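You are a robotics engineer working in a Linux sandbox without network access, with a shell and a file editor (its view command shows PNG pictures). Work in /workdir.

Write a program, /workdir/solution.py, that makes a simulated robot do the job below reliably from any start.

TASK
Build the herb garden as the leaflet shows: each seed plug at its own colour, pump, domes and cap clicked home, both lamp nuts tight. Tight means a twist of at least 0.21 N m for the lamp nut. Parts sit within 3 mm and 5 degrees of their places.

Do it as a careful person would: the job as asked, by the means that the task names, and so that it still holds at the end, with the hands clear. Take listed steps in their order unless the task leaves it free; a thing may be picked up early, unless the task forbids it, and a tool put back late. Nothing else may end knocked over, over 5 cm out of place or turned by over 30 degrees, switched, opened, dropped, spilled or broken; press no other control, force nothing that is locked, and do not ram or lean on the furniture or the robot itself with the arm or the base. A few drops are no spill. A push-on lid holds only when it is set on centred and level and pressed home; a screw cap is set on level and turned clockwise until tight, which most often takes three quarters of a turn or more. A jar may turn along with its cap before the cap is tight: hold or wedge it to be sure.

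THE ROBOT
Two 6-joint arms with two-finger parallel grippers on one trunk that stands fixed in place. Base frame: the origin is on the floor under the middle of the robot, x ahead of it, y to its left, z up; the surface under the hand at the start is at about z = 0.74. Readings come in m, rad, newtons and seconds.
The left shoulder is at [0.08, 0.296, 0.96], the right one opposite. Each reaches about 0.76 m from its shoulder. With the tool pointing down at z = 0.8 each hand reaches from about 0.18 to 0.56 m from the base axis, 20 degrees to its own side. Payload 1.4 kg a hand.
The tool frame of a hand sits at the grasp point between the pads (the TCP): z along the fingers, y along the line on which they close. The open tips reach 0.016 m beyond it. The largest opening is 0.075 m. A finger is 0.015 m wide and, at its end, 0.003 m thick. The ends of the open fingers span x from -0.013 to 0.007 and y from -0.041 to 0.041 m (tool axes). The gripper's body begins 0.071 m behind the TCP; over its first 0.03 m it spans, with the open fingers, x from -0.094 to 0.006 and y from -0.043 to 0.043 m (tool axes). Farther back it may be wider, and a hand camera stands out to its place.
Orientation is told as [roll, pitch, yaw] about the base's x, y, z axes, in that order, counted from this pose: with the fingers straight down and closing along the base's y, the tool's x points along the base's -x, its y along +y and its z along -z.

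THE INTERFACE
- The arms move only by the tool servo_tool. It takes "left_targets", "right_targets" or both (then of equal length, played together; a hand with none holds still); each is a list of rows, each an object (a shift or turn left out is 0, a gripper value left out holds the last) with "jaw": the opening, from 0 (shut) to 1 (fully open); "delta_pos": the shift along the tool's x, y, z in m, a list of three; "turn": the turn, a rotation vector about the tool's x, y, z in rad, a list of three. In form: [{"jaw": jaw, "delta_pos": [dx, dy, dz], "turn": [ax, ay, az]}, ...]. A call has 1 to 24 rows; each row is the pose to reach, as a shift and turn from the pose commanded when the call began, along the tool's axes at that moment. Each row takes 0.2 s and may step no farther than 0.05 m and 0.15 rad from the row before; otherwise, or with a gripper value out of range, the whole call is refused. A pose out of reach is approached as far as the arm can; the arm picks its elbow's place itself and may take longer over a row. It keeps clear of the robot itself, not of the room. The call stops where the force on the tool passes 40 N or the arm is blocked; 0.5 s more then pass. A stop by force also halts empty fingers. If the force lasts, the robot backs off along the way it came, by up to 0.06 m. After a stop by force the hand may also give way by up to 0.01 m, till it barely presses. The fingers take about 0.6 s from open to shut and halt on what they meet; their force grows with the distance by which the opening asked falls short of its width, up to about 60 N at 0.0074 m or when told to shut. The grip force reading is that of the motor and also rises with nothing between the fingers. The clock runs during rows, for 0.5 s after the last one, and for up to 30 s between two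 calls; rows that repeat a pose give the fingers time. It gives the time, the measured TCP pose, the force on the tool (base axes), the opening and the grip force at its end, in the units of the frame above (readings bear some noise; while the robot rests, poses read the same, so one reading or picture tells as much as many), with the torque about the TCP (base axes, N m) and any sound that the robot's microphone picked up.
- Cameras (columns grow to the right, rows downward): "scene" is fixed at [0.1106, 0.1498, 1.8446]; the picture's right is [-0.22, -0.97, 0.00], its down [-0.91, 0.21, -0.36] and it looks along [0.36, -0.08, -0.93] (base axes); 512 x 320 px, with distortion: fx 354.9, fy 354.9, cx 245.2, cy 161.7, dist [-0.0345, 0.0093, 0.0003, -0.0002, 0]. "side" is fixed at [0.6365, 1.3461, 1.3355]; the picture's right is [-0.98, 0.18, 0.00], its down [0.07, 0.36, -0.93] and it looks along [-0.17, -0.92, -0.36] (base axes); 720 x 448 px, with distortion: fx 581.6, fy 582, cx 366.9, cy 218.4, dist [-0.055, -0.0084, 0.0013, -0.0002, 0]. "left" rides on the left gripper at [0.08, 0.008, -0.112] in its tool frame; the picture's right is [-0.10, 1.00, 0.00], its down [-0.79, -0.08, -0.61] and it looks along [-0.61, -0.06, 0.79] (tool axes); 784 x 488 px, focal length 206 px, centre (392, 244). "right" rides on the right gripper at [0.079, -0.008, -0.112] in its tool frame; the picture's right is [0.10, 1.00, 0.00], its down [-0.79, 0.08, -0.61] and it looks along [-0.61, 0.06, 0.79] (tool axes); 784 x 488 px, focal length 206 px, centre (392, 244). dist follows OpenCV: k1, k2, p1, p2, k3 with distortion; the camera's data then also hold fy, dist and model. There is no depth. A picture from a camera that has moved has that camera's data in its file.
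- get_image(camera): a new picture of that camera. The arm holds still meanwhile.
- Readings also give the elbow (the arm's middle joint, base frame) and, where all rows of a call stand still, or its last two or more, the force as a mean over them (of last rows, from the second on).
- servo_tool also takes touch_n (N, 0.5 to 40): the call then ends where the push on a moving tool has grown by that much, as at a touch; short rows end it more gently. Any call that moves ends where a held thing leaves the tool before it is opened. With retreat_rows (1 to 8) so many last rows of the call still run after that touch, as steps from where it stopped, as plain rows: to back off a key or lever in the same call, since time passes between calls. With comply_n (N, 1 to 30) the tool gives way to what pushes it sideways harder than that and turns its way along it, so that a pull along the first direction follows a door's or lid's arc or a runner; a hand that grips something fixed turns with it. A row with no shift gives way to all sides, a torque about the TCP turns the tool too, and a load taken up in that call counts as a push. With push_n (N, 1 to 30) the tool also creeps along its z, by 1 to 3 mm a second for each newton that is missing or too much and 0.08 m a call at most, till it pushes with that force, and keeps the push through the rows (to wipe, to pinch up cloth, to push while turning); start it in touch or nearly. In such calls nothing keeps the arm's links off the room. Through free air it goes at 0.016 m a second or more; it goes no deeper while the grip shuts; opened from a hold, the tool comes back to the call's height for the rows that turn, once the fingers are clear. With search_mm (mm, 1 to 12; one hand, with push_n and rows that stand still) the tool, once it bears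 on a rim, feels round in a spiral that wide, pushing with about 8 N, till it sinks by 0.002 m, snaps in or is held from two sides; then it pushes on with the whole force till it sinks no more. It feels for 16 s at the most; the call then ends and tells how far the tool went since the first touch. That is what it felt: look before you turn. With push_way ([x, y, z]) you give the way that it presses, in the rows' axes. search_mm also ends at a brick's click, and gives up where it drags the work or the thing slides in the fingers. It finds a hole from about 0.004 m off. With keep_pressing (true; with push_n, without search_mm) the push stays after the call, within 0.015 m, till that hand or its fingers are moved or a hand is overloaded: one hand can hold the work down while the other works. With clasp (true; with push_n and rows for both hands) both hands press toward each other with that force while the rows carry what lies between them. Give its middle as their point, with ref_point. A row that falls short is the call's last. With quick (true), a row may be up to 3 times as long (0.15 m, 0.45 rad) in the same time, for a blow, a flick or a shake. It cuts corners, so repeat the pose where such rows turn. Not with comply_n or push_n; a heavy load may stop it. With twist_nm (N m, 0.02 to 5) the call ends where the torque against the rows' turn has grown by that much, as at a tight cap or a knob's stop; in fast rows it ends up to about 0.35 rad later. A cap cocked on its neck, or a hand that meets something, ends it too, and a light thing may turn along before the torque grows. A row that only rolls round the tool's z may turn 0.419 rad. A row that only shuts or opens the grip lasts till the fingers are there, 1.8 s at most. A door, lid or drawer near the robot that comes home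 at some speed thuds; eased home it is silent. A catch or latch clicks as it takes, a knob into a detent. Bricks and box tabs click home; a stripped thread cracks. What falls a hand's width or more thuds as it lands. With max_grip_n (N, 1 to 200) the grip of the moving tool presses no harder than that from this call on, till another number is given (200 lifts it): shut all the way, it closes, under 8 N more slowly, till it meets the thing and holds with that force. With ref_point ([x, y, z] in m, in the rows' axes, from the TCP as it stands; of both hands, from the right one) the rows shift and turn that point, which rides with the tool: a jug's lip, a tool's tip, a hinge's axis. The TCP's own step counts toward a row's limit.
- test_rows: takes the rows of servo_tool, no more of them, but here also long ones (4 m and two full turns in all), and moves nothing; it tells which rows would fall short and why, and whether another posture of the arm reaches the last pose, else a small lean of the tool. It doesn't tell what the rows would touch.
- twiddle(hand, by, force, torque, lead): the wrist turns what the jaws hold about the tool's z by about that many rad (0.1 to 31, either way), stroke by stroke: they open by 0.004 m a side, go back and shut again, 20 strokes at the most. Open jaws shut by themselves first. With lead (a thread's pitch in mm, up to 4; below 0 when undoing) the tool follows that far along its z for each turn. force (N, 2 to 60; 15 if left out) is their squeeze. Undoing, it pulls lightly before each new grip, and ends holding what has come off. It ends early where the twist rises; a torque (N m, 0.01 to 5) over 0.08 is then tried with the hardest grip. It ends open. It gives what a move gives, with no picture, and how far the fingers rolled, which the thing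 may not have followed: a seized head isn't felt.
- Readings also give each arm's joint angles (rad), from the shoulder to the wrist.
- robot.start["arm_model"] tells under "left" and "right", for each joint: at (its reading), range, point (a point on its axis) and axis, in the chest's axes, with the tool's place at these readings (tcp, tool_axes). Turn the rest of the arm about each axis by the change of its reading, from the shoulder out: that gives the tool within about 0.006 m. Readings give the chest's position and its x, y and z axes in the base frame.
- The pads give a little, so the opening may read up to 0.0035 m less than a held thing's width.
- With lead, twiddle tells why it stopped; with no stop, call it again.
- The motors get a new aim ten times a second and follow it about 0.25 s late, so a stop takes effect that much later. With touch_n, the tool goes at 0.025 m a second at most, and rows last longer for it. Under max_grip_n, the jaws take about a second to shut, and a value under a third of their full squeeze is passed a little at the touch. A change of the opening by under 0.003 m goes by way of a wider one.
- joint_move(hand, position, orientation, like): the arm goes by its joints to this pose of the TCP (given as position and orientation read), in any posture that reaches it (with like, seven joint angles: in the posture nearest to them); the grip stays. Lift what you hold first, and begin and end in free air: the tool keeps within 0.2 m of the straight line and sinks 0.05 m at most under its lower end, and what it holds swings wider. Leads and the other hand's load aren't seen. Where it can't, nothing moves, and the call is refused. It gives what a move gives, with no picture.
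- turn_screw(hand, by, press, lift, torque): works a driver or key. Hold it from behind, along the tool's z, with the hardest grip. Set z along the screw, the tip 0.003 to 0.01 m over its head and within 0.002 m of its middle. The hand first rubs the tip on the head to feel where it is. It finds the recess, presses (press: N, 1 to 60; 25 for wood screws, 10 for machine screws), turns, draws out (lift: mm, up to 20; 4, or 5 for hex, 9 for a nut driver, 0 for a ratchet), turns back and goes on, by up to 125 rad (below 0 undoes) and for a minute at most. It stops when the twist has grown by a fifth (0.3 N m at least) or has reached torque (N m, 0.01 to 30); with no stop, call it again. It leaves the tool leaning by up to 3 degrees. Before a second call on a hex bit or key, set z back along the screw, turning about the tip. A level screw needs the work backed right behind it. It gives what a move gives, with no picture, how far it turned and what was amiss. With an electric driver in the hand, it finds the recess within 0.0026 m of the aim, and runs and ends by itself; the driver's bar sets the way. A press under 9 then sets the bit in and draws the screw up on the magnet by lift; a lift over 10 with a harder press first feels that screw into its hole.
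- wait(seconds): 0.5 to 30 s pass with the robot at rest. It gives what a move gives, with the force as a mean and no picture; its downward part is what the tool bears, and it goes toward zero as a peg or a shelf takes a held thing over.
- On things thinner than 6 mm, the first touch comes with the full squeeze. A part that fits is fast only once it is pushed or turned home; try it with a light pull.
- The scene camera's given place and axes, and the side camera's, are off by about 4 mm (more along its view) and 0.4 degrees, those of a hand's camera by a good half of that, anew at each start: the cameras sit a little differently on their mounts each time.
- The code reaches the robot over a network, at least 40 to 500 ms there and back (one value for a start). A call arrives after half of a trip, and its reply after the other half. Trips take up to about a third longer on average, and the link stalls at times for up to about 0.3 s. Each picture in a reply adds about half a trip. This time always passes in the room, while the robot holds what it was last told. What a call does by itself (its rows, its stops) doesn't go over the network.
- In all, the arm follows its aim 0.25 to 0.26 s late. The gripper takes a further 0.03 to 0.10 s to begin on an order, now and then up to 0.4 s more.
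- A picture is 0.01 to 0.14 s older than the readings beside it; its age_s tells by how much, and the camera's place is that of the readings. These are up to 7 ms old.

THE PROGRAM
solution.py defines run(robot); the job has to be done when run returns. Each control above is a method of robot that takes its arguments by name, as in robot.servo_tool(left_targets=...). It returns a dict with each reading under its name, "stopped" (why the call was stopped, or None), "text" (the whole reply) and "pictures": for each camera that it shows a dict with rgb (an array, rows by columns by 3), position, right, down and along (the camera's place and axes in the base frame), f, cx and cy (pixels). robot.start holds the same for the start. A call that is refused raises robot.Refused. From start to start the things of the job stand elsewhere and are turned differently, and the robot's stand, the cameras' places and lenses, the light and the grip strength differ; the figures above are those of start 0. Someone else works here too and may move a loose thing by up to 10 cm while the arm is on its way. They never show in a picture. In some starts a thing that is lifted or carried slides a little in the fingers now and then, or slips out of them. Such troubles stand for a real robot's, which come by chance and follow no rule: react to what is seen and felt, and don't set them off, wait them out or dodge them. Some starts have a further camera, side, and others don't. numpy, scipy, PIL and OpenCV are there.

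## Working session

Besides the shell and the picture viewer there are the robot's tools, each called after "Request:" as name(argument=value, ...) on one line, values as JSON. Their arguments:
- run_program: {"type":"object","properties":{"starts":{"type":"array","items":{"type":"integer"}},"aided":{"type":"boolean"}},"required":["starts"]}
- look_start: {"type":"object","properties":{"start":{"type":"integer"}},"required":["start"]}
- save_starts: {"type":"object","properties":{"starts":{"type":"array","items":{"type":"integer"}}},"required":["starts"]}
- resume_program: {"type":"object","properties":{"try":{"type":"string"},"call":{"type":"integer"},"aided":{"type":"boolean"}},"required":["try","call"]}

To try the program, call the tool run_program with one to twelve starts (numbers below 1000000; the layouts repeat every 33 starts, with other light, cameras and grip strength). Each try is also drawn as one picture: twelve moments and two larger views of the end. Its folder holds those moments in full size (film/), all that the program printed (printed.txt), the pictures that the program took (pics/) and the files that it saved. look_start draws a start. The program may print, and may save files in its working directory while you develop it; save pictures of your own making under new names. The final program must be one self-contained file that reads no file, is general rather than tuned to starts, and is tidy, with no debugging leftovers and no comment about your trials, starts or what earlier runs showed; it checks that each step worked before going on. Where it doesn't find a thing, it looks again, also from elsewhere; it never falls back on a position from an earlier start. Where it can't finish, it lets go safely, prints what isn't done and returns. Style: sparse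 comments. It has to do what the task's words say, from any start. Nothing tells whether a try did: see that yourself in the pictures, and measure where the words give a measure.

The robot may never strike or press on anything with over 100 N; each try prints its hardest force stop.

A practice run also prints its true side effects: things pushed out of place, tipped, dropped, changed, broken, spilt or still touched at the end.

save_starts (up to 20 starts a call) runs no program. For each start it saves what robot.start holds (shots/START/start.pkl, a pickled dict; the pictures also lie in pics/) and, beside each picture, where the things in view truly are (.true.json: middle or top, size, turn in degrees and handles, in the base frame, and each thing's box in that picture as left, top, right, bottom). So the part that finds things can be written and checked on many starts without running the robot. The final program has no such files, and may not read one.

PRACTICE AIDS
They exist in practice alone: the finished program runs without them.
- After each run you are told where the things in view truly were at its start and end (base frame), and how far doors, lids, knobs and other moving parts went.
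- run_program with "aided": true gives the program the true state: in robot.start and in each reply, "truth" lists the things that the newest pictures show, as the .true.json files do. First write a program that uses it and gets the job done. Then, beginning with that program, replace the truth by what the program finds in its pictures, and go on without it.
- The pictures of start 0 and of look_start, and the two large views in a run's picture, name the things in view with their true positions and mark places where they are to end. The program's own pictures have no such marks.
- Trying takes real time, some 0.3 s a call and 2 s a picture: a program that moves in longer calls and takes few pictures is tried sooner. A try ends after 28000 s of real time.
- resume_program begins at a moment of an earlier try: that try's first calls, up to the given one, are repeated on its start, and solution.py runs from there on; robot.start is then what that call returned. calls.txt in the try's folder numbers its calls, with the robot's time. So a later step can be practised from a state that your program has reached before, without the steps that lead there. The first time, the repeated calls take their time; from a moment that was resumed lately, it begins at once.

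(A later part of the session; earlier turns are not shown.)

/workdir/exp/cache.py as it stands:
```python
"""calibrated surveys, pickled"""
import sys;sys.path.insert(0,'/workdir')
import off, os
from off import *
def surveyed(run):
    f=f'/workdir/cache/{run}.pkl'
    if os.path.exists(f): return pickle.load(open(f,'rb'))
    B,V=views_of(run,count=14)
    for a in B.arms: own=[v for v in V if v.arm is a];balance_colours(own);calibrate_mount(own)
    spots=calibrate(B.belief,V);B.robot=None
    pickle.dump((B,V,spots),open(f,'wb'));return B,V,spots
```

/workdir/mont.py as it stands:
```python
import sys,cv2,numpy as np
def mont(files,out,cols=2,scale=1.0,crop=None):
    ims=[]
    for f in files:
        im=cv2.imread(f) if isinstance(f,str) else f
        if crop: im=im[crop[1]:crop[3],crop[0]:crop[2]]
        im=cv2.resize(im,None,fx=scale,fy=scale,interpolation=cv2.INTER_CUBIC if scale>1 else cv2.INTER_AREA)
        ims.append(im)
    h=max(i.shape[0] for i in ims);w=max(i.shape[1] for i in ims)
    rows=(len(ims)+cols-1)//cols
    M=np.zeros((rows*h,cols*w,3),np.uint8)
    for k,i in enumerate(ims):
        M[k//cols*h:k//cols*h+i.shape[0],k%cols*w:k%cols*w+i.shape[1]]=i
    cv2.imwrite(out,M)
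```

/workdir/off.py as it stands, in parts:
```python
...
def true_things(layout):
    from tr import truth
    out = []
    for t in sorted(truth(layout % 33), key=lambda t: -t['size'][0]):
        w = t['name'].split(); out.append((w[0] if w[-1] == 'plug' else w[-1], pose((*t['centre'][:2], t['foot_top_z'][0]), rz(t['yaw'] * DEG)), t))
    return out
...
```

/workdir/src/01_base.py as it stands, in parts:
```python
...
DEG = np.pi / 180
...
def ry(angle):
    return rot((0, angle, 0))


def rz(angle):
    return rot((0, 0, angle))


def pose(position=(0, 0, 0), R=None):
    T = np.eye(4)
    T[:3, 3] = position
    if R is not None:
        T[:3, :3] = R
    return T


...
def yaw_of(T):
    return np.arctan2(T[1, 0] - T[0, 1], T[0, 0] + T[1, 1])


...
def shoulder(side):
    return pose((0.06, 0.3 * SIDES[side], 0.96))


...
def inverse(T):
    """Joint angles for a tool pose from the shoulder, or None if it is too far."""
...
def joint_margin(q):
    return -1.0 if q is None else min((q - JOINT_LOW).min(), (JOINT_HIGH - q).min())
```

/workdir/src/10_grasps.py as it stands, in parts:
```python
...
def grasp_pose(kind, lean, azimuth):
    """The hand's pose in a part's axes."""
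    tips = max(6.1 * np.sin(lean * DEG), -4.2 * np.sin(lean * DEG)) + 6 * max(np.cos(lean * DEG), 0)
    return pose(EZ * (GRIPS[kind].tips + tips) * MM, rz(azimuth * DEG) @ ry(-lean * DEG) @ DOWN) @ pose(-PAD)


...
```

```bash
cd /workdir && cat src/11_hands.py src/12_job.py; cat dev.py devpickle.py build.py exp/fake.py
```

```text
# ---------------------------------------------------------------- picking and placing

Aim = namedtuple('Aim', 'point mark turn')


class Seat(Frame):
    """Where a part ends: how deep it goes in, how hard it is pushed, and how far off and leaning it may come."""

    def __init__(self, anchor, place, depth, force, play, lean):
        self.parent, self.local = anchor, pose(np.array(place) * MM)
        self.depth, self.force, self.play = depth * MM, force, play * MM
        self.leans = [angle for angle in LEANS + STEEP_LEANS if abs(angle) <= lean]


class Handler(Planner):
    """Picks parts up, sets them down and fits them."""

    def confirm(self, arm, *things):
        for thing, match in zip(things, self.look(arm, *things)):
            if match.amount > 10 and match.support < SEEN:
                raise Mishap(f'the {thing.kind} is not where it should be')

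    def approach(self, goals, level=1.5 * MM, upright=1.8 * MM):
        """Brings hands straight to poses, and tries again till they are near enough."""
        self.glide(goals)
        bias = dict.fromkeys(goals, 0)
        for _ in range(4):
            misses = {arm: T[:3, 3] - arm.T[:3, 3] for arm, T in goals.items()}
            dbg('  approach', *[m / MM for m in misses.values()])
            far = [arm for arm, miss in misses.items() if abs(miss[2]) > upright or norm(miss) > 0.008]
            near = [arm for arm, miss in misses.items() if norm(miss[:2]) > level]
            if far:
                bias.update({arm: bias[arm] + 0.6 * misses[arm][2] for arm in far})
                self.follow({arm: [arm.solve(raised(goals[arm], bias[arm] + rise)) for rise in (0.009, 0.01, 0.004, 0)]
                             for arm in far})
            elif near:
                self.trim({arm: goals[arm] for arm in near}, {arm: arm.T[:3, 3] for arm in near}, False)
            else:
                return

    def grasp(self, thing, *holds):
        """Closes one hand or both on a part."""
        def goals(rise):
            return {hold.arm: raised(thing.T @ hold.G, rise) for hold in holds}

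        rise, width = hover_height(thing.kind), holds[0].width
        arms = list(goals(0))
        self.go({arm: arm.solve(T) for arm, T in goals(rise).items()}, width + SPARE)
        thing.loosen(doubt((0.5, 0.5, 0), 0), np.eye(4))
        for arm in arms:
            self.confirm(arm, thing)
        if max(norm((T - arm.T)[:2, 3]) for arm, T in goals(rise).items()) > 3.5 * MM:
            self.approach(goals(rise), 3.5 * MM, 5 * MM)
        self.approach(goals(0))
        self.jaws(arms, 0, max_grip_n=GRIPS[thing.kind].force)
        dbg('gripped', thing.kind, [arm.width - width for arm in arms])
        if any(abs(arm.width - width + MM) > 4 * MM for arm in arms):
            self.jaws(arms, width + SPARE)
            self.glide(goals(rise))
            raise Mishap(f'the fingers did not close on the {thing.kind}')

    def pick(self, thing, hold):
        arm = hold.arm
        dbg('pick', thing.kind, arm.side, 'lean', hold.lean, 'cost %.1f' % hold.cost, thing.T[:3, 3])
        self.grasp(thing, hold)
        slid = difference(inv(thing.T) @ arm.T, hold.G) * (1, 0, 1, 0, 1, 0)
        thing.parent, thing.local, arm.held = arm, small(slid) @ inv(hold.G), thing
        thing.forget(0)
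        thing.loosen(doubt((1.2, 0.4, 1.2), (1, 2, 1)), arm.T)
        self.glide({arm: raised(arm.T, hover_height(thing.kind))})
        self.confirm(arm, thing)
        dbg('  in hand', difference(hold.G, inv(thing.local)) / doubt(1, 1))

    def release(self, arm):
        thing, arm.held = arm.held, None
        thing.attach(None)
        thing.loosen(doubt(1.5, 1.5 * min(1, 0.04 / thing.shape.radius)))
        self.jaws([arm], arm.width + SPARE)
        self.glide({arm: raised(arm.T, hover_height(thing.kind))})
        self.confirm(arm, thing)

    def best_spin(self, arm, T, rise):
        """Of the turns that leave a held part alike, the one that suits the arm best at this pose."""
        thing = arm.held
        spins = [pose(R=rz(angle * DEG)) for angle in range(0, 360, SYMMETRY.get(thing.kind, 10))]
        poses = [T @ spin @ inv(thing.local) for spin in spins]
        costs = self.rate(arm, poses, arm.width + SPARE - 3 * MM, rise - 5 * MM, self.obstacles(thing))
        costs += [20 * abs(hand_pose[2, 1]) for hand_pose in poses]
        if costs.min() == np.inf:
            raise Mishap(f'the {thing.kind} cannot be brought there in this grip')
        return spins[costs.argmin()]

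    def set_down(self, arm, T):
        thing = arm.held
        T = T @ self.best_spin(arm, raised(T, 3 * MM), 0.03)
        dbg('set down', thing.kind, T[:3, 3])
        self.go({arm: arm.solve(raised(T, 0.025) @ inv(thing.local))})
        thing.loosen(doubt((1, 0.1, 1), (0.2, 1.5, 0.2)), arm.T)
        self.confirm(arm, thing)
        self.approach({arm: T @ inv(thing.local)}, 6 * MM, 1.5 * MM)
        self.release(arm)
        self.world.ground(thing, carry(T, thing.shape.corners)[:, 2].min())

    def line_up(self, sight, play):
        """Puts held points where lowering the shoulders alone will bring them to their marks."""
        for attempt in range(8):
            aims, goals, worst = sight(), {}, 0
            for arm, (point, mark, turn) in aims.items():
                sinking = arm.levers(point)[:3, 1]
                miss = mark - point - sinking * (mark - point)[2] / sinking[2]
                goals[arm] = pose(point + miss, rz(turn)) @ pose(-point) @ arm.T
                worst = max(worst, norm(miss) + abs(turn) * arm.held.shape.high[0])
                dbg('  line up', miss[:2] / MM, 'turn %.2f tilt %.1f height %.1f' % (turn / DEG, tilt_of(arm.held.T) / DEG, (point - mark)[2] / MM))
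            if worst < play * (1 + 0.12 * attempt) or attempt == 7:
                return aims
            self.trim(goals, {arm: aim.point for arm, aim in aims.items()}, any(aim.turn for aim in aims.values()))

    def dip(self, aims, depth):
        """Lowers the shoulders till the held points should be this far under their marks. Tells how far they are."""
        ways, points = {}, {arm: carry(inv(arm.T), aim.point) for arm, aim in aims.items()}
        for arm, (point, mark, _) in aims.items():
            step = np.eye(6)[1] * (mark[2] - depth - point[2]) / arm.levers(point)[2, 1]
            ways[arm] = list(np.linspace(arm.q, arm.q + step, 5)[1:])
        self.follow(ways)
        return {arm: aim.mark[2] - carry(arm.T, points[arm])[2] for arm, aim in aims.items()}

    def enter(self, sight, play):
        """Lowers a held part into the mouth of its seat; lifts it and tries anew when it lands on the rim."""
        for _ in range(6):
            sunk = self.dip(self.line_up(sight, play), 6 * MM)
            dbg('  sunk', np.array(list(sunk.values())) / MM)
            if min(sunk.values()) > 2.5 * MM:
                return
            self.approach({arm: raised(arm.T, depth + 5 * MM) for arm, depth in sunk.items()}, 5 * MM, 3 * MM)
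        raise Mishap('a part does not go into its place')

    def press(self, arm, T, force, point):
        """Goes straight to a pose and pushes down there. Returns what was heard."""
        way = arm.line(T, 0.005)
        aims = arm.lead(way) + [arm.pushing(way[-1], force * share, point) for share in (0.25, 0.5, 0.75, 1, 1)]
        return self.play({arm: aims})['text']

    def present(self, arm, seat):
        """Brings a held part just over its seat. Returns its turn there and a way to sight it."""
        def sight():
            self.confirm(arm, seat.parent, thing)
            turn = wrap(yaw_of(seat.T @ spin) - yaw_of(thing.T)) * (thing.kind in SYMMETRY)
            return {arm: Aim(thing.T[:3, 3], carry(seat.T, EZ * seat.depth), turn)}

        thing = arm.held
        spin = self.best_spin(arm, raised(seat.T, 3 * MM), self.overhead(seat))
        self.go({arm: arm.solve(raised(seat.T @ spin, self.overhead(seat)) @ inv(thing.local))})
        thing.loosen(doubt((1, 0.1, 1), (0.2, 1.5, 0.2)), arm.T)
        sight()
        self.approach({arm: raised(seat.T @ spin, seat.depth + 5 * MM) @ inv(thing.local)}, 5 * MM, 3 * MM)
        return spin, sight

    def insert(self, arm, seat):
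        thing = arm.held
        spin, sight = self.present(arm, seat)
        self.enter(sight, seat.play)
        self.press(arm, seat.T @ spin @ inv(thing.local), seat.force, seat.T[:3, 3])
        dbg('  pressed', difference(seat.T @ spin, thing.T) / doubt(1, 1))
        self.world.all('tank')[0].loosen(doubt((0.7, 0.7, 0), (0, 0, 0.2)))
        self.release(arm)
        dbg('fitted', thing.kind, difference(seat.T @ spin, thing.T) / doubt(1, 1))
        thing.attach(seat.parent)

    def overhead(self, seat):
        """How high over its seat a part is brought first."""
        tops = [carry(t.T, t.shape.corners)[:, 2].max() for t in self.world.all('tank', *HERBS)
                if norm((t.T - seat.T)[:2, 3]) < 0.01 and not isinstance(t.parent, Arm)]
        return max([seat.depth] + [top - seat.T[2, 3] for top in tops]) + 0.018
# ---------------------------------------------------------------- the job

SMALL = ('basket', 'dome', 'cap', 'nut', 'pump', *HERBS)


def between(A, B, share):
    return A @ small(difference(A, B) * share)


class Gardener(Handler):
    def __init__(self, robot):
        super().__init__(robot)
        self.world, self.drawn, self.fitted = None, False, {}

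    def ends(self, T):
        """For each arm, the sign of x at the end of a long part that is nearer to it."""
        return {arm: arm.sign * np.sign(T[1, 0]) for arm in self.arms}

    def workplace(self, tank):
        """The pose, straight ahead of which the way is free, in which both sockets are best reached."""
        fixed, options = self.obstacles(tank, *self.world.all(*SMALL)), []
        ahead = np.sign(tank.T[1, 0]) * 90
        for x, y, turn in itertools.product(np.arange(0.41, 0.56, 0.01), np.arange(-0.12, 0.17, 0.01), range(-9, 10, 3)):
            T = pose((x, y, TABLE), rz((ahead + turn) * DEG))
            far = max(norm((carry(T, EX * end * POST_X * MM) - shoulder(arm.side)[:3, 3])[:2])
                      for arm, end in self.ends(T).items())
            options.append((far + 0.001 * abs(turn), T))
        bar = self.world.all('bar')
        for _, T in sorted(options, key=lambda option: option[0]):
            balls = np.array([shape_balls(between(tank.T, T, share), tank.shape) for share in (0.35, 0.7, 1)])
            if clearance(balls[-1], bar, 0) > 0.029 and clearance(balls, fixed, 0).min() > 0.008:
                return T
        raise Mishap('there is no room to draw the tank nearer')

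    def end_holds(self, thing, way, places, without):
        """A hold for each arm, at its end of a long part, that serves all along a way."""
        chosen, things = [], self.obstacles(thing, *without)
        for arm, end in self.ends(thing.T).items():
            holds = [hold for x, y in places
                     for hold in self.holds(thing, thing.T, arms=[arm], at=(end * x, y, 0), without=without)]
            costs = [self.rate(arm, [T @ hold.G for T in way], hold.width + SPARE, 0, things).max()
                     + 0.2 * self.rate(arm, [thing.T @ hold.G], hold.width + SPARE, 0, [thing])[0] for hold in holds]
            if min(costs, default=np.inf) == np.inf:
                raise Mishap(f'the {thing.kind} is out of reach')
            chosen.append(holds[np.argmin(costs)])
        dbg('end holds', [hold.lean for hold in chosen])
        return chosen

    def draw_tank(self):
        """Clears the way and draws the tank near enough to work on it with upright hands."""
        tank = self.world.all('tank')[0]
        goal = self.workplace(tank)
        way = [between(tank.T, goal, share) for share in np.linspace(0, 1, 16)]
        holds = self.end_holds(tank, way + [raised(goal, 0.04)], [(0.1655, y) for y in (-0.02, 0, 0.02)],
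                               self.world.all(*SMALL))
        dbg('tank goal', goal[:3, 3], yaw_of(goal) / DEG, [h.lean for h in holds])
        balls = np.vstack([shape_balls(T, tank.shape) for T in way]
                          + [arm_balls(h.arm, h.arm.reach(T @ h.G), h.width + SPARE) for T in way for h in holds])
        for thing in sorted(self.world.all(*SMALL), key=lambda thing: -thing.shape.high[2]):
            if clearance(balls, [thing], 0) < 0.008:
                hold, T = self.plan(thing, [], [Posed(T, tank.shape) for T in way])
                self.pick(thing, hold)
                self.set_down(hold.arm, T)
        dbg_save(self, 'cleared')
        self.grasp(tank, *holds)
        grips = {arm: inv(tank.T) @ arm.T for arm in self.arms}
        self.follow({arm: [arm.solve(T @ G) for T in way] for arm, G in grips.items()})
        self.jaws(self.arms, holds[0].width + SPARE)
        tank.local = goal
        tank.forget(doubt((8, 5, 0.2), (0.05, 0.05, 2)))
        self.glide({arm: raised(arm.T, 0.04) for arm in self.arms})
        for arm in self.arms:
            self.confirm(arm, tank)
        dbg('tank', difference(goal, tank.T) / doubt(1, 1))

    def mount_bar(self, posts):
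        """Lays the bar over both studs, with a hand at each of its holes."""
        def seat():
            a, b = (carry(post.T, EZ * 0.1497) for post in posts)
            return pose((a + b) / 2, rz(yaw + wrap(np.arctan2(b[1] - a[1], b[0] - a[0]) - yaw, np.pi)))

        def poses(T):
            return {arm: T @ inv(local) for arm, local in locals_.items()}

        def sight():
            aims = {}
            for arm, end in self.ends(bar.T).items():
                post = max(posts, key=lambda post: arm.sign * post.T[1, 3])
                bar.parent, bar.local = arm, locals_[arm]
                bar.forget(0)
                bar.loosen(doubt((1.5, 0.4, 1.5), (1, 1.5, 1)), arm.T)
                self.confirm(arm, post, bar)
                locals_[arm] = bar.local
                aims[arm] = Aim(carry(bar.T, EX * end * POST_X * MM), carry(post.T, EZ * post.shape.high[2]), 0)
            along = bar.T[:3, 0]
            excess = np.array([(mark - point) @ along for point, mark, _ in aims.values()])
            dbg('  excess', excess / MM)
            return {arm: aim._replace(mark=aim.mark - along * extra)
                    for (arm, aim), extra in zip(aims.items(), excess - excess.mean())}

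        bar = self.world.all('bar')[0]
        yaw = yaw_of(bar.T)
        above = raised(seat(), 0.04)
        before = raised(between(bar.T, above, 0.3), 0.7 * (above - bar.T)[2, 3])
        way = [between(A, B, share) for A, B in ((bar.T, before), (before, above)) for share in np.linspace(0.1, 1, 10)]
        holds = self.end_holds(bar, way, [(x, 0) for x in (0.155, 0.17)], [])
        self.grasp(bar, *holds)
        locals_ = {hold.arm: inv(hold.G) for hold in holds}
        self.left.held = self.right.held = bar
        for part in (way[:10], way[10:]):
            self.follow({arm: [arm.solve(poses(T)[arm]) for T in part] for arm in self.arms})
            sight()
        self.approach(poses(raised(seat(), 0.03)), 5 * MM, 3 * MM)
        self.enter(sight, 0.9 * MM)
        self.glide(poses(raised(seat(), -MM)), 0.004)
        sight()
        self.left.held = self.right.held = None
        bar.attach(posts[0].parent)
        bar.loosen(doubt(1, (1, 0.3, 0.3)))
        self.jaws(self.arms, holds[0].width + SPARE)
        self.glide({arm: raised(arm.T, 0.035) for arm in self.arms})
        for arm in self.arms:
            self.confirm(arm, bar)
        dbg('bar', difference(seat(), bar.T) / doubt(1, 1))

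    def screw(self, arm, seat):
        def orbit(T, angle):
            axis = pose(seat.T[:3, 3])
            return axis @ pose(R=rz(angle)) @ inv(axis) @ T

        def arc(T, step):
            poses = [orbit(T, step * k) for k in range(1, 40)]
            free = self.rate(arm, poses, 0.0304 + SPARE, 0, self.obstacles(nut, *self.world.all('bar', 'post'))) < 8
            return [arm.solve(T) for T in poses[:np.argmin(np.r_[free, False])]]

        nut = arm.held
        spin, sight = self.present(arm, seat)
        aims = self.line_up(sight, seat.play)
        dbg_save(self, 'overstud')
        dbg('sunk', self.dip(aims, 3 * MM)[arm] / MM)
        self.follow({arm: arc(arm.T, 0.1)})
        for stroke in range(6):
            way = arc(raised(arm.T, -MM), -0.1)
            for k in range(0, len(way), 8):
                self.follow({arm: way[k:k + 8]})
                dbg('  turned', k, (arm.aim - arm.q) * 1000, (nut.T - seat.T)[:3, 3] / MM)
            T = arm.T
            self.jaws([arm], 0.0304 + SPARE)
            self.follow({arm: arc(T, 0.13)})
            self.jaws([arm], 0, max_grip_n=15)
            nut.loosen(doubt(1, 1))
            self.look(arm, seat.parent, nut)
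            dbg('stroke', stroke, len(way), (nut.T - seat.T)[:3, 3] / MM)
        self.release(arm)

    def fit(self, kind, seat):
        key = (kind, seat.parent, seat.local[0, 3])
        if key in self.fitted:
            return self.fitted[key]
        for _ in range(4):
            loose = [thing for thing in self.world.all(kind) if thing not in self.fitted.values()]
            thing = min(loose, key=lambda thing: thing.middle[0])
            puts = self.holds(thing, seat.T, seat.leans, rise=self.overhead(seat))
            if not puts:
                raise Mishap(f'the place of the {kind} cannot be reached')
            hold, T = self.plan(thing, puts)
            self.pick(thing, hold)
            if T is None:
                (self.screw if kind == 'nut' else self.insert)(hold.arm, seat)
                self.fitted[key] = thing
                dbg_save(self, kind + str(len(self.fitted)))
                return thing
            self.set_down(hold.arm, T)

    def build(self):
        if not self.world:
            self.survey()
            dbg_save(self, 'survey')
        tank = self.world.all('tank')[0]
        if not self.drawn:
            self.draw_tank()
            self.drawn = True
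            dbg_save(self, 'drawn')
        self.fit('pump', Seat(tank, (0, 0, 7), 6, 20, 0.6, 20))
        deck = self.fit('deck', Seat(tank, (0, 0, 64.5), 5, 4, 0.7, 30))
        baskets = [self.fit('basket', Seat(deck, (x, 0, -31.3), 36, 2, 1.8, 60)) for _, x in HERBS.values()]
        for herb, basket in zip(HERBS, baskets):
            self.fit(herb, Seat(basket, (0, 0, 3), 46, 2, 2, 70))
        for basket in baskets:
            self.fit('dome', Seat(basket, (0, 0, 37.8), 11.2, 20, 0.8, 20))
        self.fit('cap', Seat(deck, (0, 0, 8), 14.8, 20, 0.8, 20))
        posts = [self.fit('post', Seat(tank, (x, 0, 40), 29.4, 10, 0.5, 30)) for x in (-POST_X, POST_X)]
        if not self.world.all('bar')[0].parent:
            self.mount_bar(posts)
            dbg_save(self, 'bar')
        for post in posts:
            self.fit('nut', Seat(post, (0, 0, 165.4), 9, 5, 0.7, 40))


def run(robot):
    Gardener(robot).build()


# ---- development harness
import pickle, time, sys, traceback
np.set_printoptions(precision=3, suppress=True, linewidth=170)
class Recorder:
    def __init__(s, robot):
        s._r = robot; s.start = robot.start; s.Refused = robot.Refused; s._f = open('log.pkl', 'wb'); s.n = 0; s.t = 0
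        s._put('start', {}, robot.start)
    def _put(s, name, kw, r):
        r = dict(r); r['pictures'] = {k: {a: b for a, b in v.items() if a != 'rgb'} for k, v in (r.get('pictures') or {}).items()}
        s.t = r.get('time_s', s.t)
        pickle.dump((name, kw, r), s._f); s._f.flush()
    def __getattr__(s, name):
        f = getattr(s._r, name)
        def call(**kw):
            r = f(**kw); s.n += 1; s._put(name, kw, r); return r
        return call
_REC = None
_DBG = None
def dbg(*a):
    global _DBG
    if _DBG is None: _DBG = open('dbg.txt', 'w')
    print('[%d %.0fs]' % (_REC.n, _REC.t) if _REC else '', *a, file=_DBG, flush=True)
def dbg2(*a): pass
def dbg_reply(r):
    extra = [l for l in r['text'].splitlines() if not l.startswith(('time_s', 'left_', 'right_', 'chest', 'left joints', 'right joints'))]
    if extra: dbg('    >>', ' | '.join(extra)[:300])
def dbg_trim(arm, step): pass
def dbg_view(G, view, things, matches, marks):
    dbg('    look', view.arm.side[0], *['%s %.2f/%d/%d' % (t.kind.upper() if t in things else t.kind[:4], m.support, m.amount, m.surprise) for t, m in zip(marks + list(things), matches)])
    pickle.dump((_REC.n, view.arm.side, view.T, view.posture.T, view.width, view.arm.balance, [(t.kind, t.T, t in things) for t in G.world.things]), _VIEWS); _VIEWS.flush()
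def dbg_save(G, name):
    robot, G.robot = G.robot, None
    open(f'state_{name}.pkl', 'wb').write(dumps(G)); G.robot = robot; dbg('SAVED', name)
_run = globals().get('run')
def run(robot):
    global _REC, _VIEWS
    _VIEWS = open('views.pkl', 'wb')
    _REC = Recorder(robot)
    try: (globals().get('main') or _run)(_REC)
    except Exception: dbg(traceback.format_exc()); print(traceback.format_exc()[-150:])
    dbg('cpu', time.process_time())
Belief.__getstate__ = lambda s: dict(s.__dict__, blocks=dict(s.blocks))
Belief.__setstate__ = lambda s, d: s.__dict__.update(d, blocks=weakref.WeakValueDictionary(d['blocks']))
import io
class _P(pickle.Pickler):
    def persistent_id(s, o):
        if isinstance(o, type) and globals().get(o.__name__) is o and o.__module__ in (__name__, 'builtins') : return ('c', o.__name__)
        if isinstance(o, Shape):
            for k, v in SHAPES.items():
                if v is o: return ('s', k)
class _U(pickle.Unpickler):
    def persistent_load(s, p): return globals()[p[1]] if p[0] == 'c' else SHAPES[p[1]]
def dumps(o): f = io.BytesIO(); _P(f).dump(o); return f.getvalue()
def load_state(run, name, robot=None):
    G = _U(open(f'/workdir/runs/{run}/state_{name}.pkl', 'rb')).load(); G.robot = robot; return G
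"""build.py [experiment.py | final]: concatenates src into solution.py"""
import glob, sys, re
def source(): return '\n\n'.join(open(f).read() for f in sorted(glob.glob('/workdir/src/[0-9]*.py')))
if __name__ == '__main__':
    s = source(); a = sys.argv[1:]
    if a == ['final']: s = ''.join(l for l in s.splitlines(True) if not re.match(r'\s*dbg\w*\(', l))
    else: s += open('/workdir/dev.py').read() + open('/workdir/devpickle.py').read() + ''.join(open(f).read() for f in a)
    compile(s, 'solution.py', 'exec'); open('/workdir/solution.py', 'w').write(s); print(s.count('\n'), 'lines')
"""dry run of the plans with a perfect robot and no pictures"""
import sys;sys.path[:0]=['/workdir','/workdir/exp']
import off
from off import *
from cache import surveyed
class Fake(Gardener):
    t=0
    def play(s,ways,width=None,**o):
        s.t+=0.9+0.2*max(map(len,ways.values()))
        for a,w in ways.items():
            a.q=a.aim=w[-1];a.posture=Posture(a.model,a.q,np.zeros(6),a.posture)
            if width is not None: a.width=width or s.want
        return dict(stopped=None,text='click')
    def grasp(s,t,*h): s.want=h[0].width;super().grasp(t,*h)
    def look(s,arm,*things): s.t+=0.5;return [Match(t.T,1,100) for t in things]
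    def survey(s): pass
Arm.lead=lambda s,w:list(w);Arm.pushing=lambda s,q,f,p:q
def fake(run):
    f=f'/workdir/cache/w{run}.pkl'
    if os.path.exists(f'/workdir/runs/{run}/state_survey.pkl'): G=load_state(run,'survey')
    else:
        if not os.path.exists(f):
            G,V,spots=surveyed(run);G.world=World(G.belief,V);G.world.survey(V,spots);open(f,'wb').write(dumps(G))
        G=off._U(open(f,'rb')).load()
    G.__class__=Fake;G.drawn=False;G.fitted={};return G
if __name__=='__main__':
  v='-v' in sys.argv
  for run in [a for a in sys.argv[1:] if a!='-v']:
    log=[];off.dbg=lambda *a:(log.append(a),v and print(*a));G=fake(run);t0=time.process_time()
    try: G.build()
    except Mishap as e: print('MISHAP',e)
    print(run,'sim %.0f cpu %.0f'%(G.t,time.process_time()-t0),*[l[1][:2] for l in log if l[0]=='tank goal'],' '.join({'pick':lambda:f'{l[1]}:{l[2][0]}{l[4]}','set down':lambda:'v','end holds':lambda:str(l[1]),'tight route':lambda:'T%.0f'%(l[1]*1000)}.get(l[0])() for l in log if l[0] in('end holds','pick','set down','tight route')))
```

View /workdir/start0/pics/000_side.png

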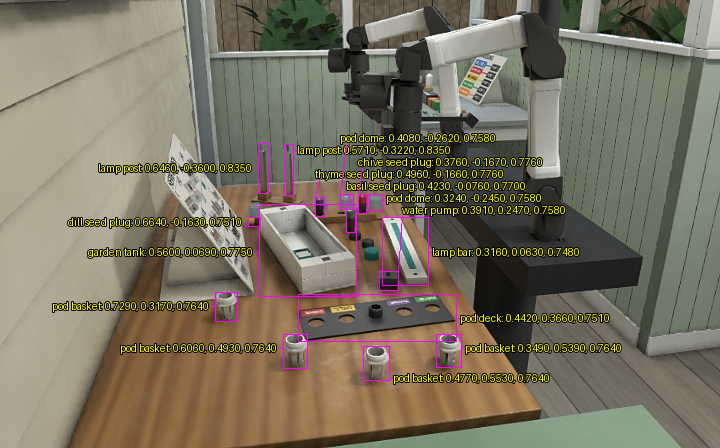

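```bash
cd /workdir && cat see.py off.py ed.py; ls v start0 start0/pics; python exp/fake.py 012_start4 013_start0 013_start8
```

```text
"""see.py RUN CALL[:kind[:radius_px]] ... [-n no overlay]: the pictures of these calls with the believed edges"""
from off import *
def load_views(run):
    f = open(f'/workdir/runs/{run}/views.pkl', 'rb'); D = {}
    while True:
        try: e = pickle.load(f); D[e[0]] = e
        except EOFError: return D
class V_(View):
    T = None
    def __init__(s, R, e):
        n, side, s.T, P, s.width, bal, s.things = e; N = namedtuple('N', 'T balance'); s.posture = s.arm = N(P, bal)
        s.rgb = np.ascontiguousarray(cv2.imread(R.files[n])[..., ::-1]); p = R.L[n][2]['pictures'][side]; s.focal = p['f']; s.middle = np.array([p['cx'], p['cy']]) - 0.5
        s.lens = np.array([[s.focal, 0, s.middle[0]], [0, s.focal, s.middle[1]], [0, 0, 1]])
if __name__ == '__main__':
    run = glob.glob(f'/workdir/runs/{sys.argv[1]}')[0].split('/')[-1]; R = Replay(run); D = load_views(run); ims = []
    for a in sys.argv[2:]:
        if a == '-n': continue
        a = a.split(':'); v = V_(R, D[min(D, key=lambda n: abs(n - int(a[0])))])
        items = [Posed(T, SHAPES[k]) for k, T, _ in v.things if v.shows(T, SHAPES[k])] * ('-n' not in sys.argv)
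        if len(a) == 1: ims.append(overlay(v, items, 1)); continue
        k, T, _ = max((t for t in v.things if t[0] == a[1]), key=lambda t: t[2] - norm(t[1][:3, 3] - v.posture.T[:3, 3])); r = int(a[2]) if len(a) > 2 else 60
        c = v.pixels(carry(inv(v.T) @ T, np.array(eval(a[3])) * MM if len(a) > 3 else SHAPES[k].centre)); ims.append(overlay(v, items, 200 / r, (*(c - r), *(c + r))))
    mont(ims, '/workdir/v/a.png', min(len(ims), 2 if ims[0].shape[1] > 500 else 3 if len(ims) != 4 else 4))
"""offline helpers: loads src, replays logs"""
import glob, pickle, sys, time
for _f in sorted(glob.glob('/workdir/src/[0-9]*.py')): exec(compile(open(_f).read(), _f, 'exec'))
np.set_printoptions(precision=4, suppress=True, linewidth=170)
from mont import mont
def dbg(*a): print(*a)
def readlog(run):
    f = open(f'/workdir/runs/{run}/log.pkl', 'rb'); L = []
    while True:
        try: L.append(pickle.load(f))
        except EOFError: return L
class Replay:
    class Refused(Exception): pass
    def __init__(s, run):
        s.L = readlog(run); s.start = s.L[0][2]; s.n = 0; s.run = run
        k = [i for i, e in enumerate(s.L) if e[0] == 'get_image']
        fs = sorted(glob.glob(f'/workdir/runs/{run}/pics/*.png'), key=lambda f: int(f.split('/')[-1].split('_')[0]))
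        s.files = dict(zip(k, fs[-len(k):]))
    def __getattr__(s, name):
        def call(**kw):
            s.n += 1; nm, k, r = s.L[s.n]; assert nm == name, (s.n, nm, name)
            for v in r['pictures'].values(): v['rgb'] = cv2.imread(s.files[s.n])[..., ::-1]
            return r
        return call
def views_of(run, cls=None, count=999):
    """body and the views of a run, following the logged commands"""
    R = Replay(run); B = (cls or Body)(R); V = []
    while R.n + 1 < len(R.L) and len(V) < count:
        name, kw, r = R.L[R.n + 1]
        if name == 'get_image':
            if kw['camera'] in SIDES: V.append(B.picture(getattr(B, kw['camera']))); V[-1].others = {a: (a.posture, a.width) for a in B.arms}; V[-1].n = R.n
            else: R.n += 1
            continue
        R.n += 1
        for a in B.arms:
            rows = kw.get(a.side + '_targets')
            if r['stopped']: a.aim = a.angles(r)
            elif rows: a.aim = inverse(forward(a.aim) @ small(np.r_[rows[-1]['delta_pos'], rows[-1]['turn']]))
            a.read(r)
    return B, V
def ortho(v, F, w, h, s=0.0002, grid=0.01, gamma=0.6):
    """picture on the xy plane of pose F (x right, y down)"""
    a, b = np.meshgrid(np.arange(-w / 2, w / 2, s), np.arange(-h / 2, h / 2, s))
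    im = cv2.remap(v.rgb[..., ::-1], v.pixels(carry(inv(v.T) @ F, np.dstack([a, b, 0 * a]))).astype(np.float32), None, cv2.INTER_CUBIC)
    im = (255 * (im / 255.) ** gamma).astype(np.uint8)
    for x in np.arange(-30, 31) * grid:
        for y in np.arange(-30, 31) * grid: cv2.circle(im, (int((x + w / 2) / s), int((y + h / 2) / s)), 3 if x == y == 0 else 1, (0, 0, 255), -1)
    return im
def overlay(v, items, scale=3, crop=None, fingers=False, gamma=0.75, pad=12):
    """items: list of Posed; draws the visible edge samples; crop: index of the item to crop round"""
    scene = list(items) + v.robot(); pts = []
    for k, p in enumerate(scene[:len(items) + 2 * fingers]):
        o = Outline(v, p.T, p.shape, scene[:k] + scene[k + 1:])
        if len(o.samples):
            st, pl = o.peaks(p.T, 3); pts += list(zip(o.project(p.T)[1], (st * np.exp(-(pl / 1.2) ** 2 / 2)).max(1), o.weight))
    x0, y0, x1, y1 = 0, 0, 784, 488
    if isinstance(crop, int):
        p = items[crop]; uv = v.pixels(carry(inv(v.T) @ p.T, np.vstack([s.body.corners for s in p.shape.solids])))
        c = (uv.min(0) + uv.max(0)) / 2; r = min(np.ptp(uv, axis=0).max() / 2 + pad, 300); x0, y0, x1, y1 = *(c - r), *(c + r); scale = scale / (2 * r) if scale > 50 else scale
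    elif crop: x0, y0, x1, y1 = crop
    M = np.array([[-scale, 0, x1 * scale], [0, -scale, y1 * scale]], float)
    im = cv2.warpAffine(v.rgb[..., ::-1], M, (int((x1 - x0) * scale), int((y1 - y0) * scale)), flags=cv2.INTER_CUBIC); im = (255 * (im / 255.) ** gamma).astype(np.uint8)
    for uv, s, w in pts:
        cv2.circle(im, tuple((16 * (M @ [*uv, 1])).astype(int).tolist()), 20 if w > 0.5 else 12, (0, 255, 0) if s > 0.4 else (0, 0, 255), -1, cv2.LINE_AA, 4)
    return im
def old_views(runs):
    D = [pickle.load(open(f'/workdir/runs/{r}/log.pkl', 'rb')) for r in runs]
    class F:
        start = D[0]['start']
        def get_image(s, camera): return s.start
    B = Body(F()); V = []
    for d in D:
        for e in d['log']:
            if e['k'] == 'pic' and e['cam'] == e['side']:
                a = getattr(B, e['side']); a.aim = e['cu']; u = e['u']; s = a.sign; n = a.side
                a.read({n + '_joint angles': [-s * u[0], u[1], 0, u[2], u[3], s * u[4] + np.pi / 2, s * u[5]], n + '_position': e['p'], n + '_width': e['w'], n + '_contact_force': 0, n + '_wrist_torque': 0})
                V.append(View(a, e['pic']))
    return B, V
def true_things(layout):
    from tr import truth
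    out = []
    for t in sorted(truth(layout % 33), key=lambda t: -t['size'][0]):
        w = t['name'].split(); out.append((w[0] if w[-1] == 'plug' else w[-1], pose((*t['centre'][:2], t['foot_top_z'][0]), rz(t['yaw'] * DEG)), t))
    return out
def dbg2(*a): pass
exec(open('/workdir/devpickle.py').read())
dbg_reply = dbg_trim = dbg_view = dbg_save = dbg2
def sub(f, a, b):
    import glob
    f = glob.glob(f'/workdir/src/{f}*')[0] if f[0].isdigit() else f
    s = open(f).read(); assert s.count(a) == 1, (f, a, s.count(a)); open(f, 'w').write(s.replace(a, b))
def between(f, a, b, new):
    """replaces from the start of a up to (not including) b; b=None: to the end"""
    import glob
    f = glob.glob(f'/workdir/src/{f}*')[0] if f[0].isdigit() else f
    s = open(f).read(); assert s.count(a) == 1, (f, a, s.count(a)); i = s.index(a); j = s.index(b, i + 1) if b else len(s)
    open(f, 'w').write(s[:i] + new + s[j:])
start0:
pics

start0/pics:
000_left.json
000_left.png
000_right.json
000_right.png
000_scene.json
000_scene.png
000_side.json
000_side.png

v:
a.png
b.png
MISHAP a pose is out of reach
012_start4 sim 893 cpu 9 [ 0.41 -0.06] [10, 10] pump:l10 v cap:l10 v nut:l10 v nut:r10 v pump:l10 deck:l10 T-6 basket:l10 basket:l10 basket:l20 basket:l50 basil:r20 thyme:r10 dill:r30 chive:r10 dome:r20 dome:r10 T-0 dome:r10 dome:r50 v dome:r10 T-0 T-2 cap:l10 post:r20 v post:l10 post:r30 [10, 10] nut:r30
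MISHAP the bar is out of reach
013_start0 sim 887 cpu 10 [0.44 0.06] [10, 20] basil:r10 v pump:l10 v cap:r10 v nut:r10 v nut:r10 v pump:l10 deck:l10 basket:l10 basket:l10 basket:l30 basket:l50 basil:r40 thyme:r30 dill:r130 v dill:r70 chive:r10 dome:r10 v dome:l10 dome:r10 v dome:l10 dome:r10 dome:r30 v dome:r10 T-2 cap:l10 post:r20 v post:l10 post:r40 v post:r10
MISHAP there is no free way for the arm
013_start8 sim 429 cpu 6 [ 0.41 -0.  ] [10, 10] basil:r10 v pump:l10 v cap:l10 v nut:l10 v pump:l10 deck:l10 basket:l10 basket:l10 basket:l10 basket:l20 basil:l10 thyme:r20 dill:r10 chive:r260 v chive:r-45 T-29
```

```bash
cd /workdir && sed -i "s/    except Mishap as e: print('MISHAP',e)/    except Mishap as e:\n        import traceback;print('MISHAP',e,[f'{f.name}:{f.lineno}' for f in traceback.extract_tb(e.__traceback__)][1:])/" exp/fake.py && python exp/fake.py 012_start4 && python exp/fake.py -v 012_start4 | tail -22
```

```text
MISHAP a pose is out of reach ['build:197', 'fit:169', 'screw:154', 'release:79', 'glide:103', 'line:75', 'solve:67']
012_start4 sim 893 cpu 10 [ 0.41 -0.06] [10, 10] pump:l10 v cap:l10 v nut:l10 v nut:r10 v pump:l10 deck:l10 T-6 basket:l10 basket:l10 basket:l20 basket:l50 basil:r20 thyme:r10 dill:r30 chive:r10 dome:r20 dome:r10 T-0 dome:r10 dome:r50 v dome:r10 T-0 T-2 cap:l10 post:r20 v post:l10 post:r30 [10, 10] nut:r30
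  line up [0.0384 0.0445] turn 0.00 tilt 0.0 height 5.0
sunk 3.0437743460653977
  turned 0 [0. 0. 0. 0. 0. 0.] [-0.021  -0.1109  5.0087]
  turned 8 [0. 0. 0. 0. 0. 0.] [-0.0408 -0.1065  5.0091]
stroke 0 10 [ 0.0625 -0.0992  5.0356]
  turned 0 [0. 0. 0. 0. 0. 0.] [-0.0362 -0.1243  4.0614]
  turned 8 [0. 0. 0. 0. 0. 0.] [-0.0687 -0.1111  4.062 ]
stroke 1 11 [ 0.0524 -0.1256  4.0884]
  turned 0 [0. 0. 0. 0. 0. 0.] [-0.0622 -0.1354  3.1142]
  turned 8 [0. 0. 0. 0. 0. 0.] [-0.086  -0.1223  3.1146]
stroke 2 10 [ 0.0533 -0.1461  3.141 ]
  turned 0 [0. 0. 0. 0. 0. 0.] [-0.0763 -0.1503  2.1666]
  turned 8 [0. 0. 0. 0. 0. 0.] [-0.1146 -0.1241  2.1672]
stroke 3 11 [ 0.0404 -0.1718  2.1934]
  turned 0 [0. 0. 0. 0. 0. 0.] [-0.1036 -0.1589  1.2191]
  turned 8 [0. 0. 0. 0. 0. 0.] [-0.1313 -0.1371  1.2195]
stroke 4 10 [ 0.0432 -0.1926  1.2457]
  turned 0 [0. 0. 0. 0. 0. 0.] [-0.1166 -0.1754  0.2712]
  turned 8 [0. 0. 0. 0. 0. 0.] [-0.1606 -0.1362  0.2719]
stroke 5 11 [ 0.0541 -0.211   0.2981]
MISHAP a pose is out of reach ['build:197', 'fit:169', 'screw:154', 'release:79', 'glide:103', 'line:75', 'solve:67']
012_start4 sim 893 cpu 10 [ 0.41 -0.06] [10, 10] pump:l10 v cap:l10 v nut:l10 v nut:r10 v pump:l10 deck:l10 T-6 basket:l10 basket:l10 basket:l20 basket:l50 basil:r20 thyme:r10 dill:r30 chive:r10 dome:r20 dome:r10 T-0 dome:r10 dome:r50 v dome:r10 T-0 T-2 cap:l10 post:r20 v post:l10 post:r30 [10, 10] nut:r30
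```

```bash
cd /workdir && cat > /tmp/r.py <<'E'
import sys;sys.path[:0]=['/workdir']
from off import *
# left arm, bar along y; hand closes along x. min roll needed
for z in (0.975,0.945):
  print('z',z)
  for x,y in ((0.41,0.166),(0.44,0.166),(0.47,0.166),(0.44,0.10),(0.47,0.10),(0.49,0.06)):
    out=[]
    for lean in (-40,-20,0,10,20,30,40):
      best=None
      for roll in range(-10,30):
        for az in (0,180):
          T=pose((x,y,z-0.009),ry(-roll*DEG)@rz(np.pi/2))@grasp_pose('bar',lean,az)
          q=inverse(inv(shoulder('left'))@T)
          if joint_margin(q)>0.03 and best is None: best=(roll,az)
      out.append(best)
    print(x,y,out)
E
python /tmp/r.py; python - <<'E'
import sys;sys.path[:0]=['/workdir']
from off import *
for l in range(33):
    tt={k:T for k,T,_ in true_things(l)}
    print(l,*['%s %.2f %.2f %.0f'%(k,tt[k][0,3],tt[k][1,3],yaw_of(tt[k])/DEG) for k in ('tank','bar') if k in tt])
E
```

```text
z 0.975
0.41 0.166 [(-10, 0), (-10, 0), (-3, 0), (-4, 180), (-6, 180), (-9, 180), (-10, 180)]
0.44 0.166 [(-10, 0), (-7, 0), (-1, 0), (-1, 180), (-3, 180), (-6, 180), (-8, 180)]
0.47 0.166 [(-8, 0), (-4, 0), (2, 0), (2, 180), (0, 180), (-2, 180), (-4, 180)]
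0.44 0.1 [(-10, 0), (-8, 0), (1, 0), (1, 180), (-3, 180), (-7, 180), (-10, 180)]
0.47 0.1 [(-10, 0), (-5, 0), (4, 0), (5, 180), (1, 180), (-3, 180), (-8, 180)]
0.49 0.06 [(-10, 0), (-2, 0), (16, 180), (10, 180), (5, 180), (0, 180), (-5, 180)]
z 0.945
0.41 0.166 [(-10, 0), (-10, 0), (-8, 0), (-9, 180), (-10, 180), (-10, 180), (-10, 180)]
0.44 0.166 [(-10, 0), (-10, 0), (-5, 0), (-5, 180), (-8, 180), (-10, 180), (-10, 180)]
0.47 0.166 [(-10, 0), (-8, 0), (-2, 0), (-2, 180), (-4, 180), (-7, 180), (-9, 180)]
0.44 0.1 [(-10, 0), (-10, 0), (-3, 0), (-3, 180), (-8, 180), (-10, 180), (-10, 180)]
0.47 0.1 [(-10, 0), (-9, 0), (0, 0), (1, 180), (-4, 180), (-8, 180), (-10, 180)]
0.49 0.06 [(-10, 0), (-6, 0), (12, 180), (6, 180), (1, 180), (-4, 180), (-9, 180)]
0 tank 0.56 0.07 -77 bar 0.32 0.06 -94
1 tank 0.59 -0.00 98 bar 0.29 -0.04 -89
2 tank 0.51 -0.02 -90 bar 0.29 0.00 -89
3 tank 0.58 0.04 -100 bar 0.29 0.02 -90
4 tank 0.55 -0.08 -97 bar 0.30 -0.10 -90
5 tank 0.53 -0.01 98 bar 0.29 -0.02 -93
6 tank 0.55 -0.02 -89 bar 0.29 0.00 -87
7 tank 0.59 0.04 -96 bar 0.34 0.04 92
8 tank 0.53 0.01 -100 bar 0.24 0.01 -91
9 tank 0.53 0.05 -93 bar 0.25 0.06 -83
10 tank 0.55 0.04 -86 bar 0.36 0.02 90
11 tank 0.53 -0.05 -90 bar 0.32 -0.04 -95
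12 tank 0.49 -0.04 -96 bar 0.24 -0.08 -93
13 tank 0.54 -0.03 -87 bar 0.30 -0.04 -91
14 tank 0.59 -0.01 -94 bar 0.36 -0.04 -92
15 tank 0.56 0.13 -90 bar 0.35 0.15 88
16 tank 0.56 0.03 -84 bar 0.29 0.04 -88
17 tank 0.64 0.00 -91 bar 0.36 0.04 -82
18 tank 0.51 0.03 -90 bar 0.32 0.04 -87
19 tank 0.56 0.01 -89 bar 0.34 -0.04 -94
20 tank 0.54 0.00 89 bar 0.25 0.03 -91
21 tank 0.54 -0.02 -100 bar 0.32 -0.03 -90
22 tank 0.58 -0.04 89 bar 0.30 -0.09 -89
23 tank 0.53 -0.02 -88 bar 0.30 -0.03 -91
24 tank 0.59 0.09 -92 bar 0.34 0.06 87
25 tank 0.59 -0.05 -92 bar 0.34 -0.03 -93
26 tank 0.53 -0.04 -90 bar 0.28 -0.04 -90
27 tank 0.64 -0.08 86 bar 0.34 -0.10 -90
28 tank 0.55 0.08 -94 bar 0.35 0.10 -90
29 tank 0.51 0.01 -91 bar 0.29 0.04 -91
30 tank 0.51 0.00 -91 bar 0.30 -0.00 -88
31 tank 0.56 -0.05 95 bar 0.29 -0.07 -90
32 tank 0.52 0.06 -90 bar 0.29 0.01 -93
```

```bash
cd /workdir && python exp/fake.py -v 013_start8 | tail -12 | cut -c1-600
```

```text
gripped chive [0.0]
  in hand [ 0.0042 -0.      0.0008  0.      0.0004 -0.    ]
set down chive [ 0.2942 -0.5358  0.7494]
  approach [ 0.0084 -0.0094 -0.0062]
pick chive right lean -45 cost 4.5 [ 0.2942 -0.5358  0.7494]
  approach [ 0.0077 -0.0065  0.0026]
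gripped chive [0.0]
  in hand [ 0.0088  0.     -0.0042  0.      0.0011  0.    ]
tight route -0.028958126088875342 [-59, -57, -55, -50, -57, -38, -43, -34, -48, -33, -32, -34, -32, -38, -33, -31, -30, -32, -29, -30, -32, -30, -31, -32, -31] [30. 30. 30. 30. 30. 30. 30. 30. 30. 30. 30. 21.  6. -5. -6.  2. 15. 23. 28. 30. 30. 30. 30. 30. 30. 30. 30. 30. 30. 30. 30. 30. 30. 30. 30. 30. 30. 30. 30. 30. 30. 30.
 30. 30. 30. 30. 30. 30. 18.]
MISHAP there is no free way for the arm ['build:188', 'fit:169', 'insert:160', 'present:152', 'go:99', 'route:86']
013_start8 sim 429 cpu 6 [ 0.41 -0.  ] [10, 10] basil:r10 v pump:l10 v cap:l10 v nut:l10 v pump:l10 deck:l10 basket:l10 basket:l10 basket:l10 basket:l20 basil:l10 thyme:r20 dill:r10 chive:r260 v chive:r-45 T-29
```

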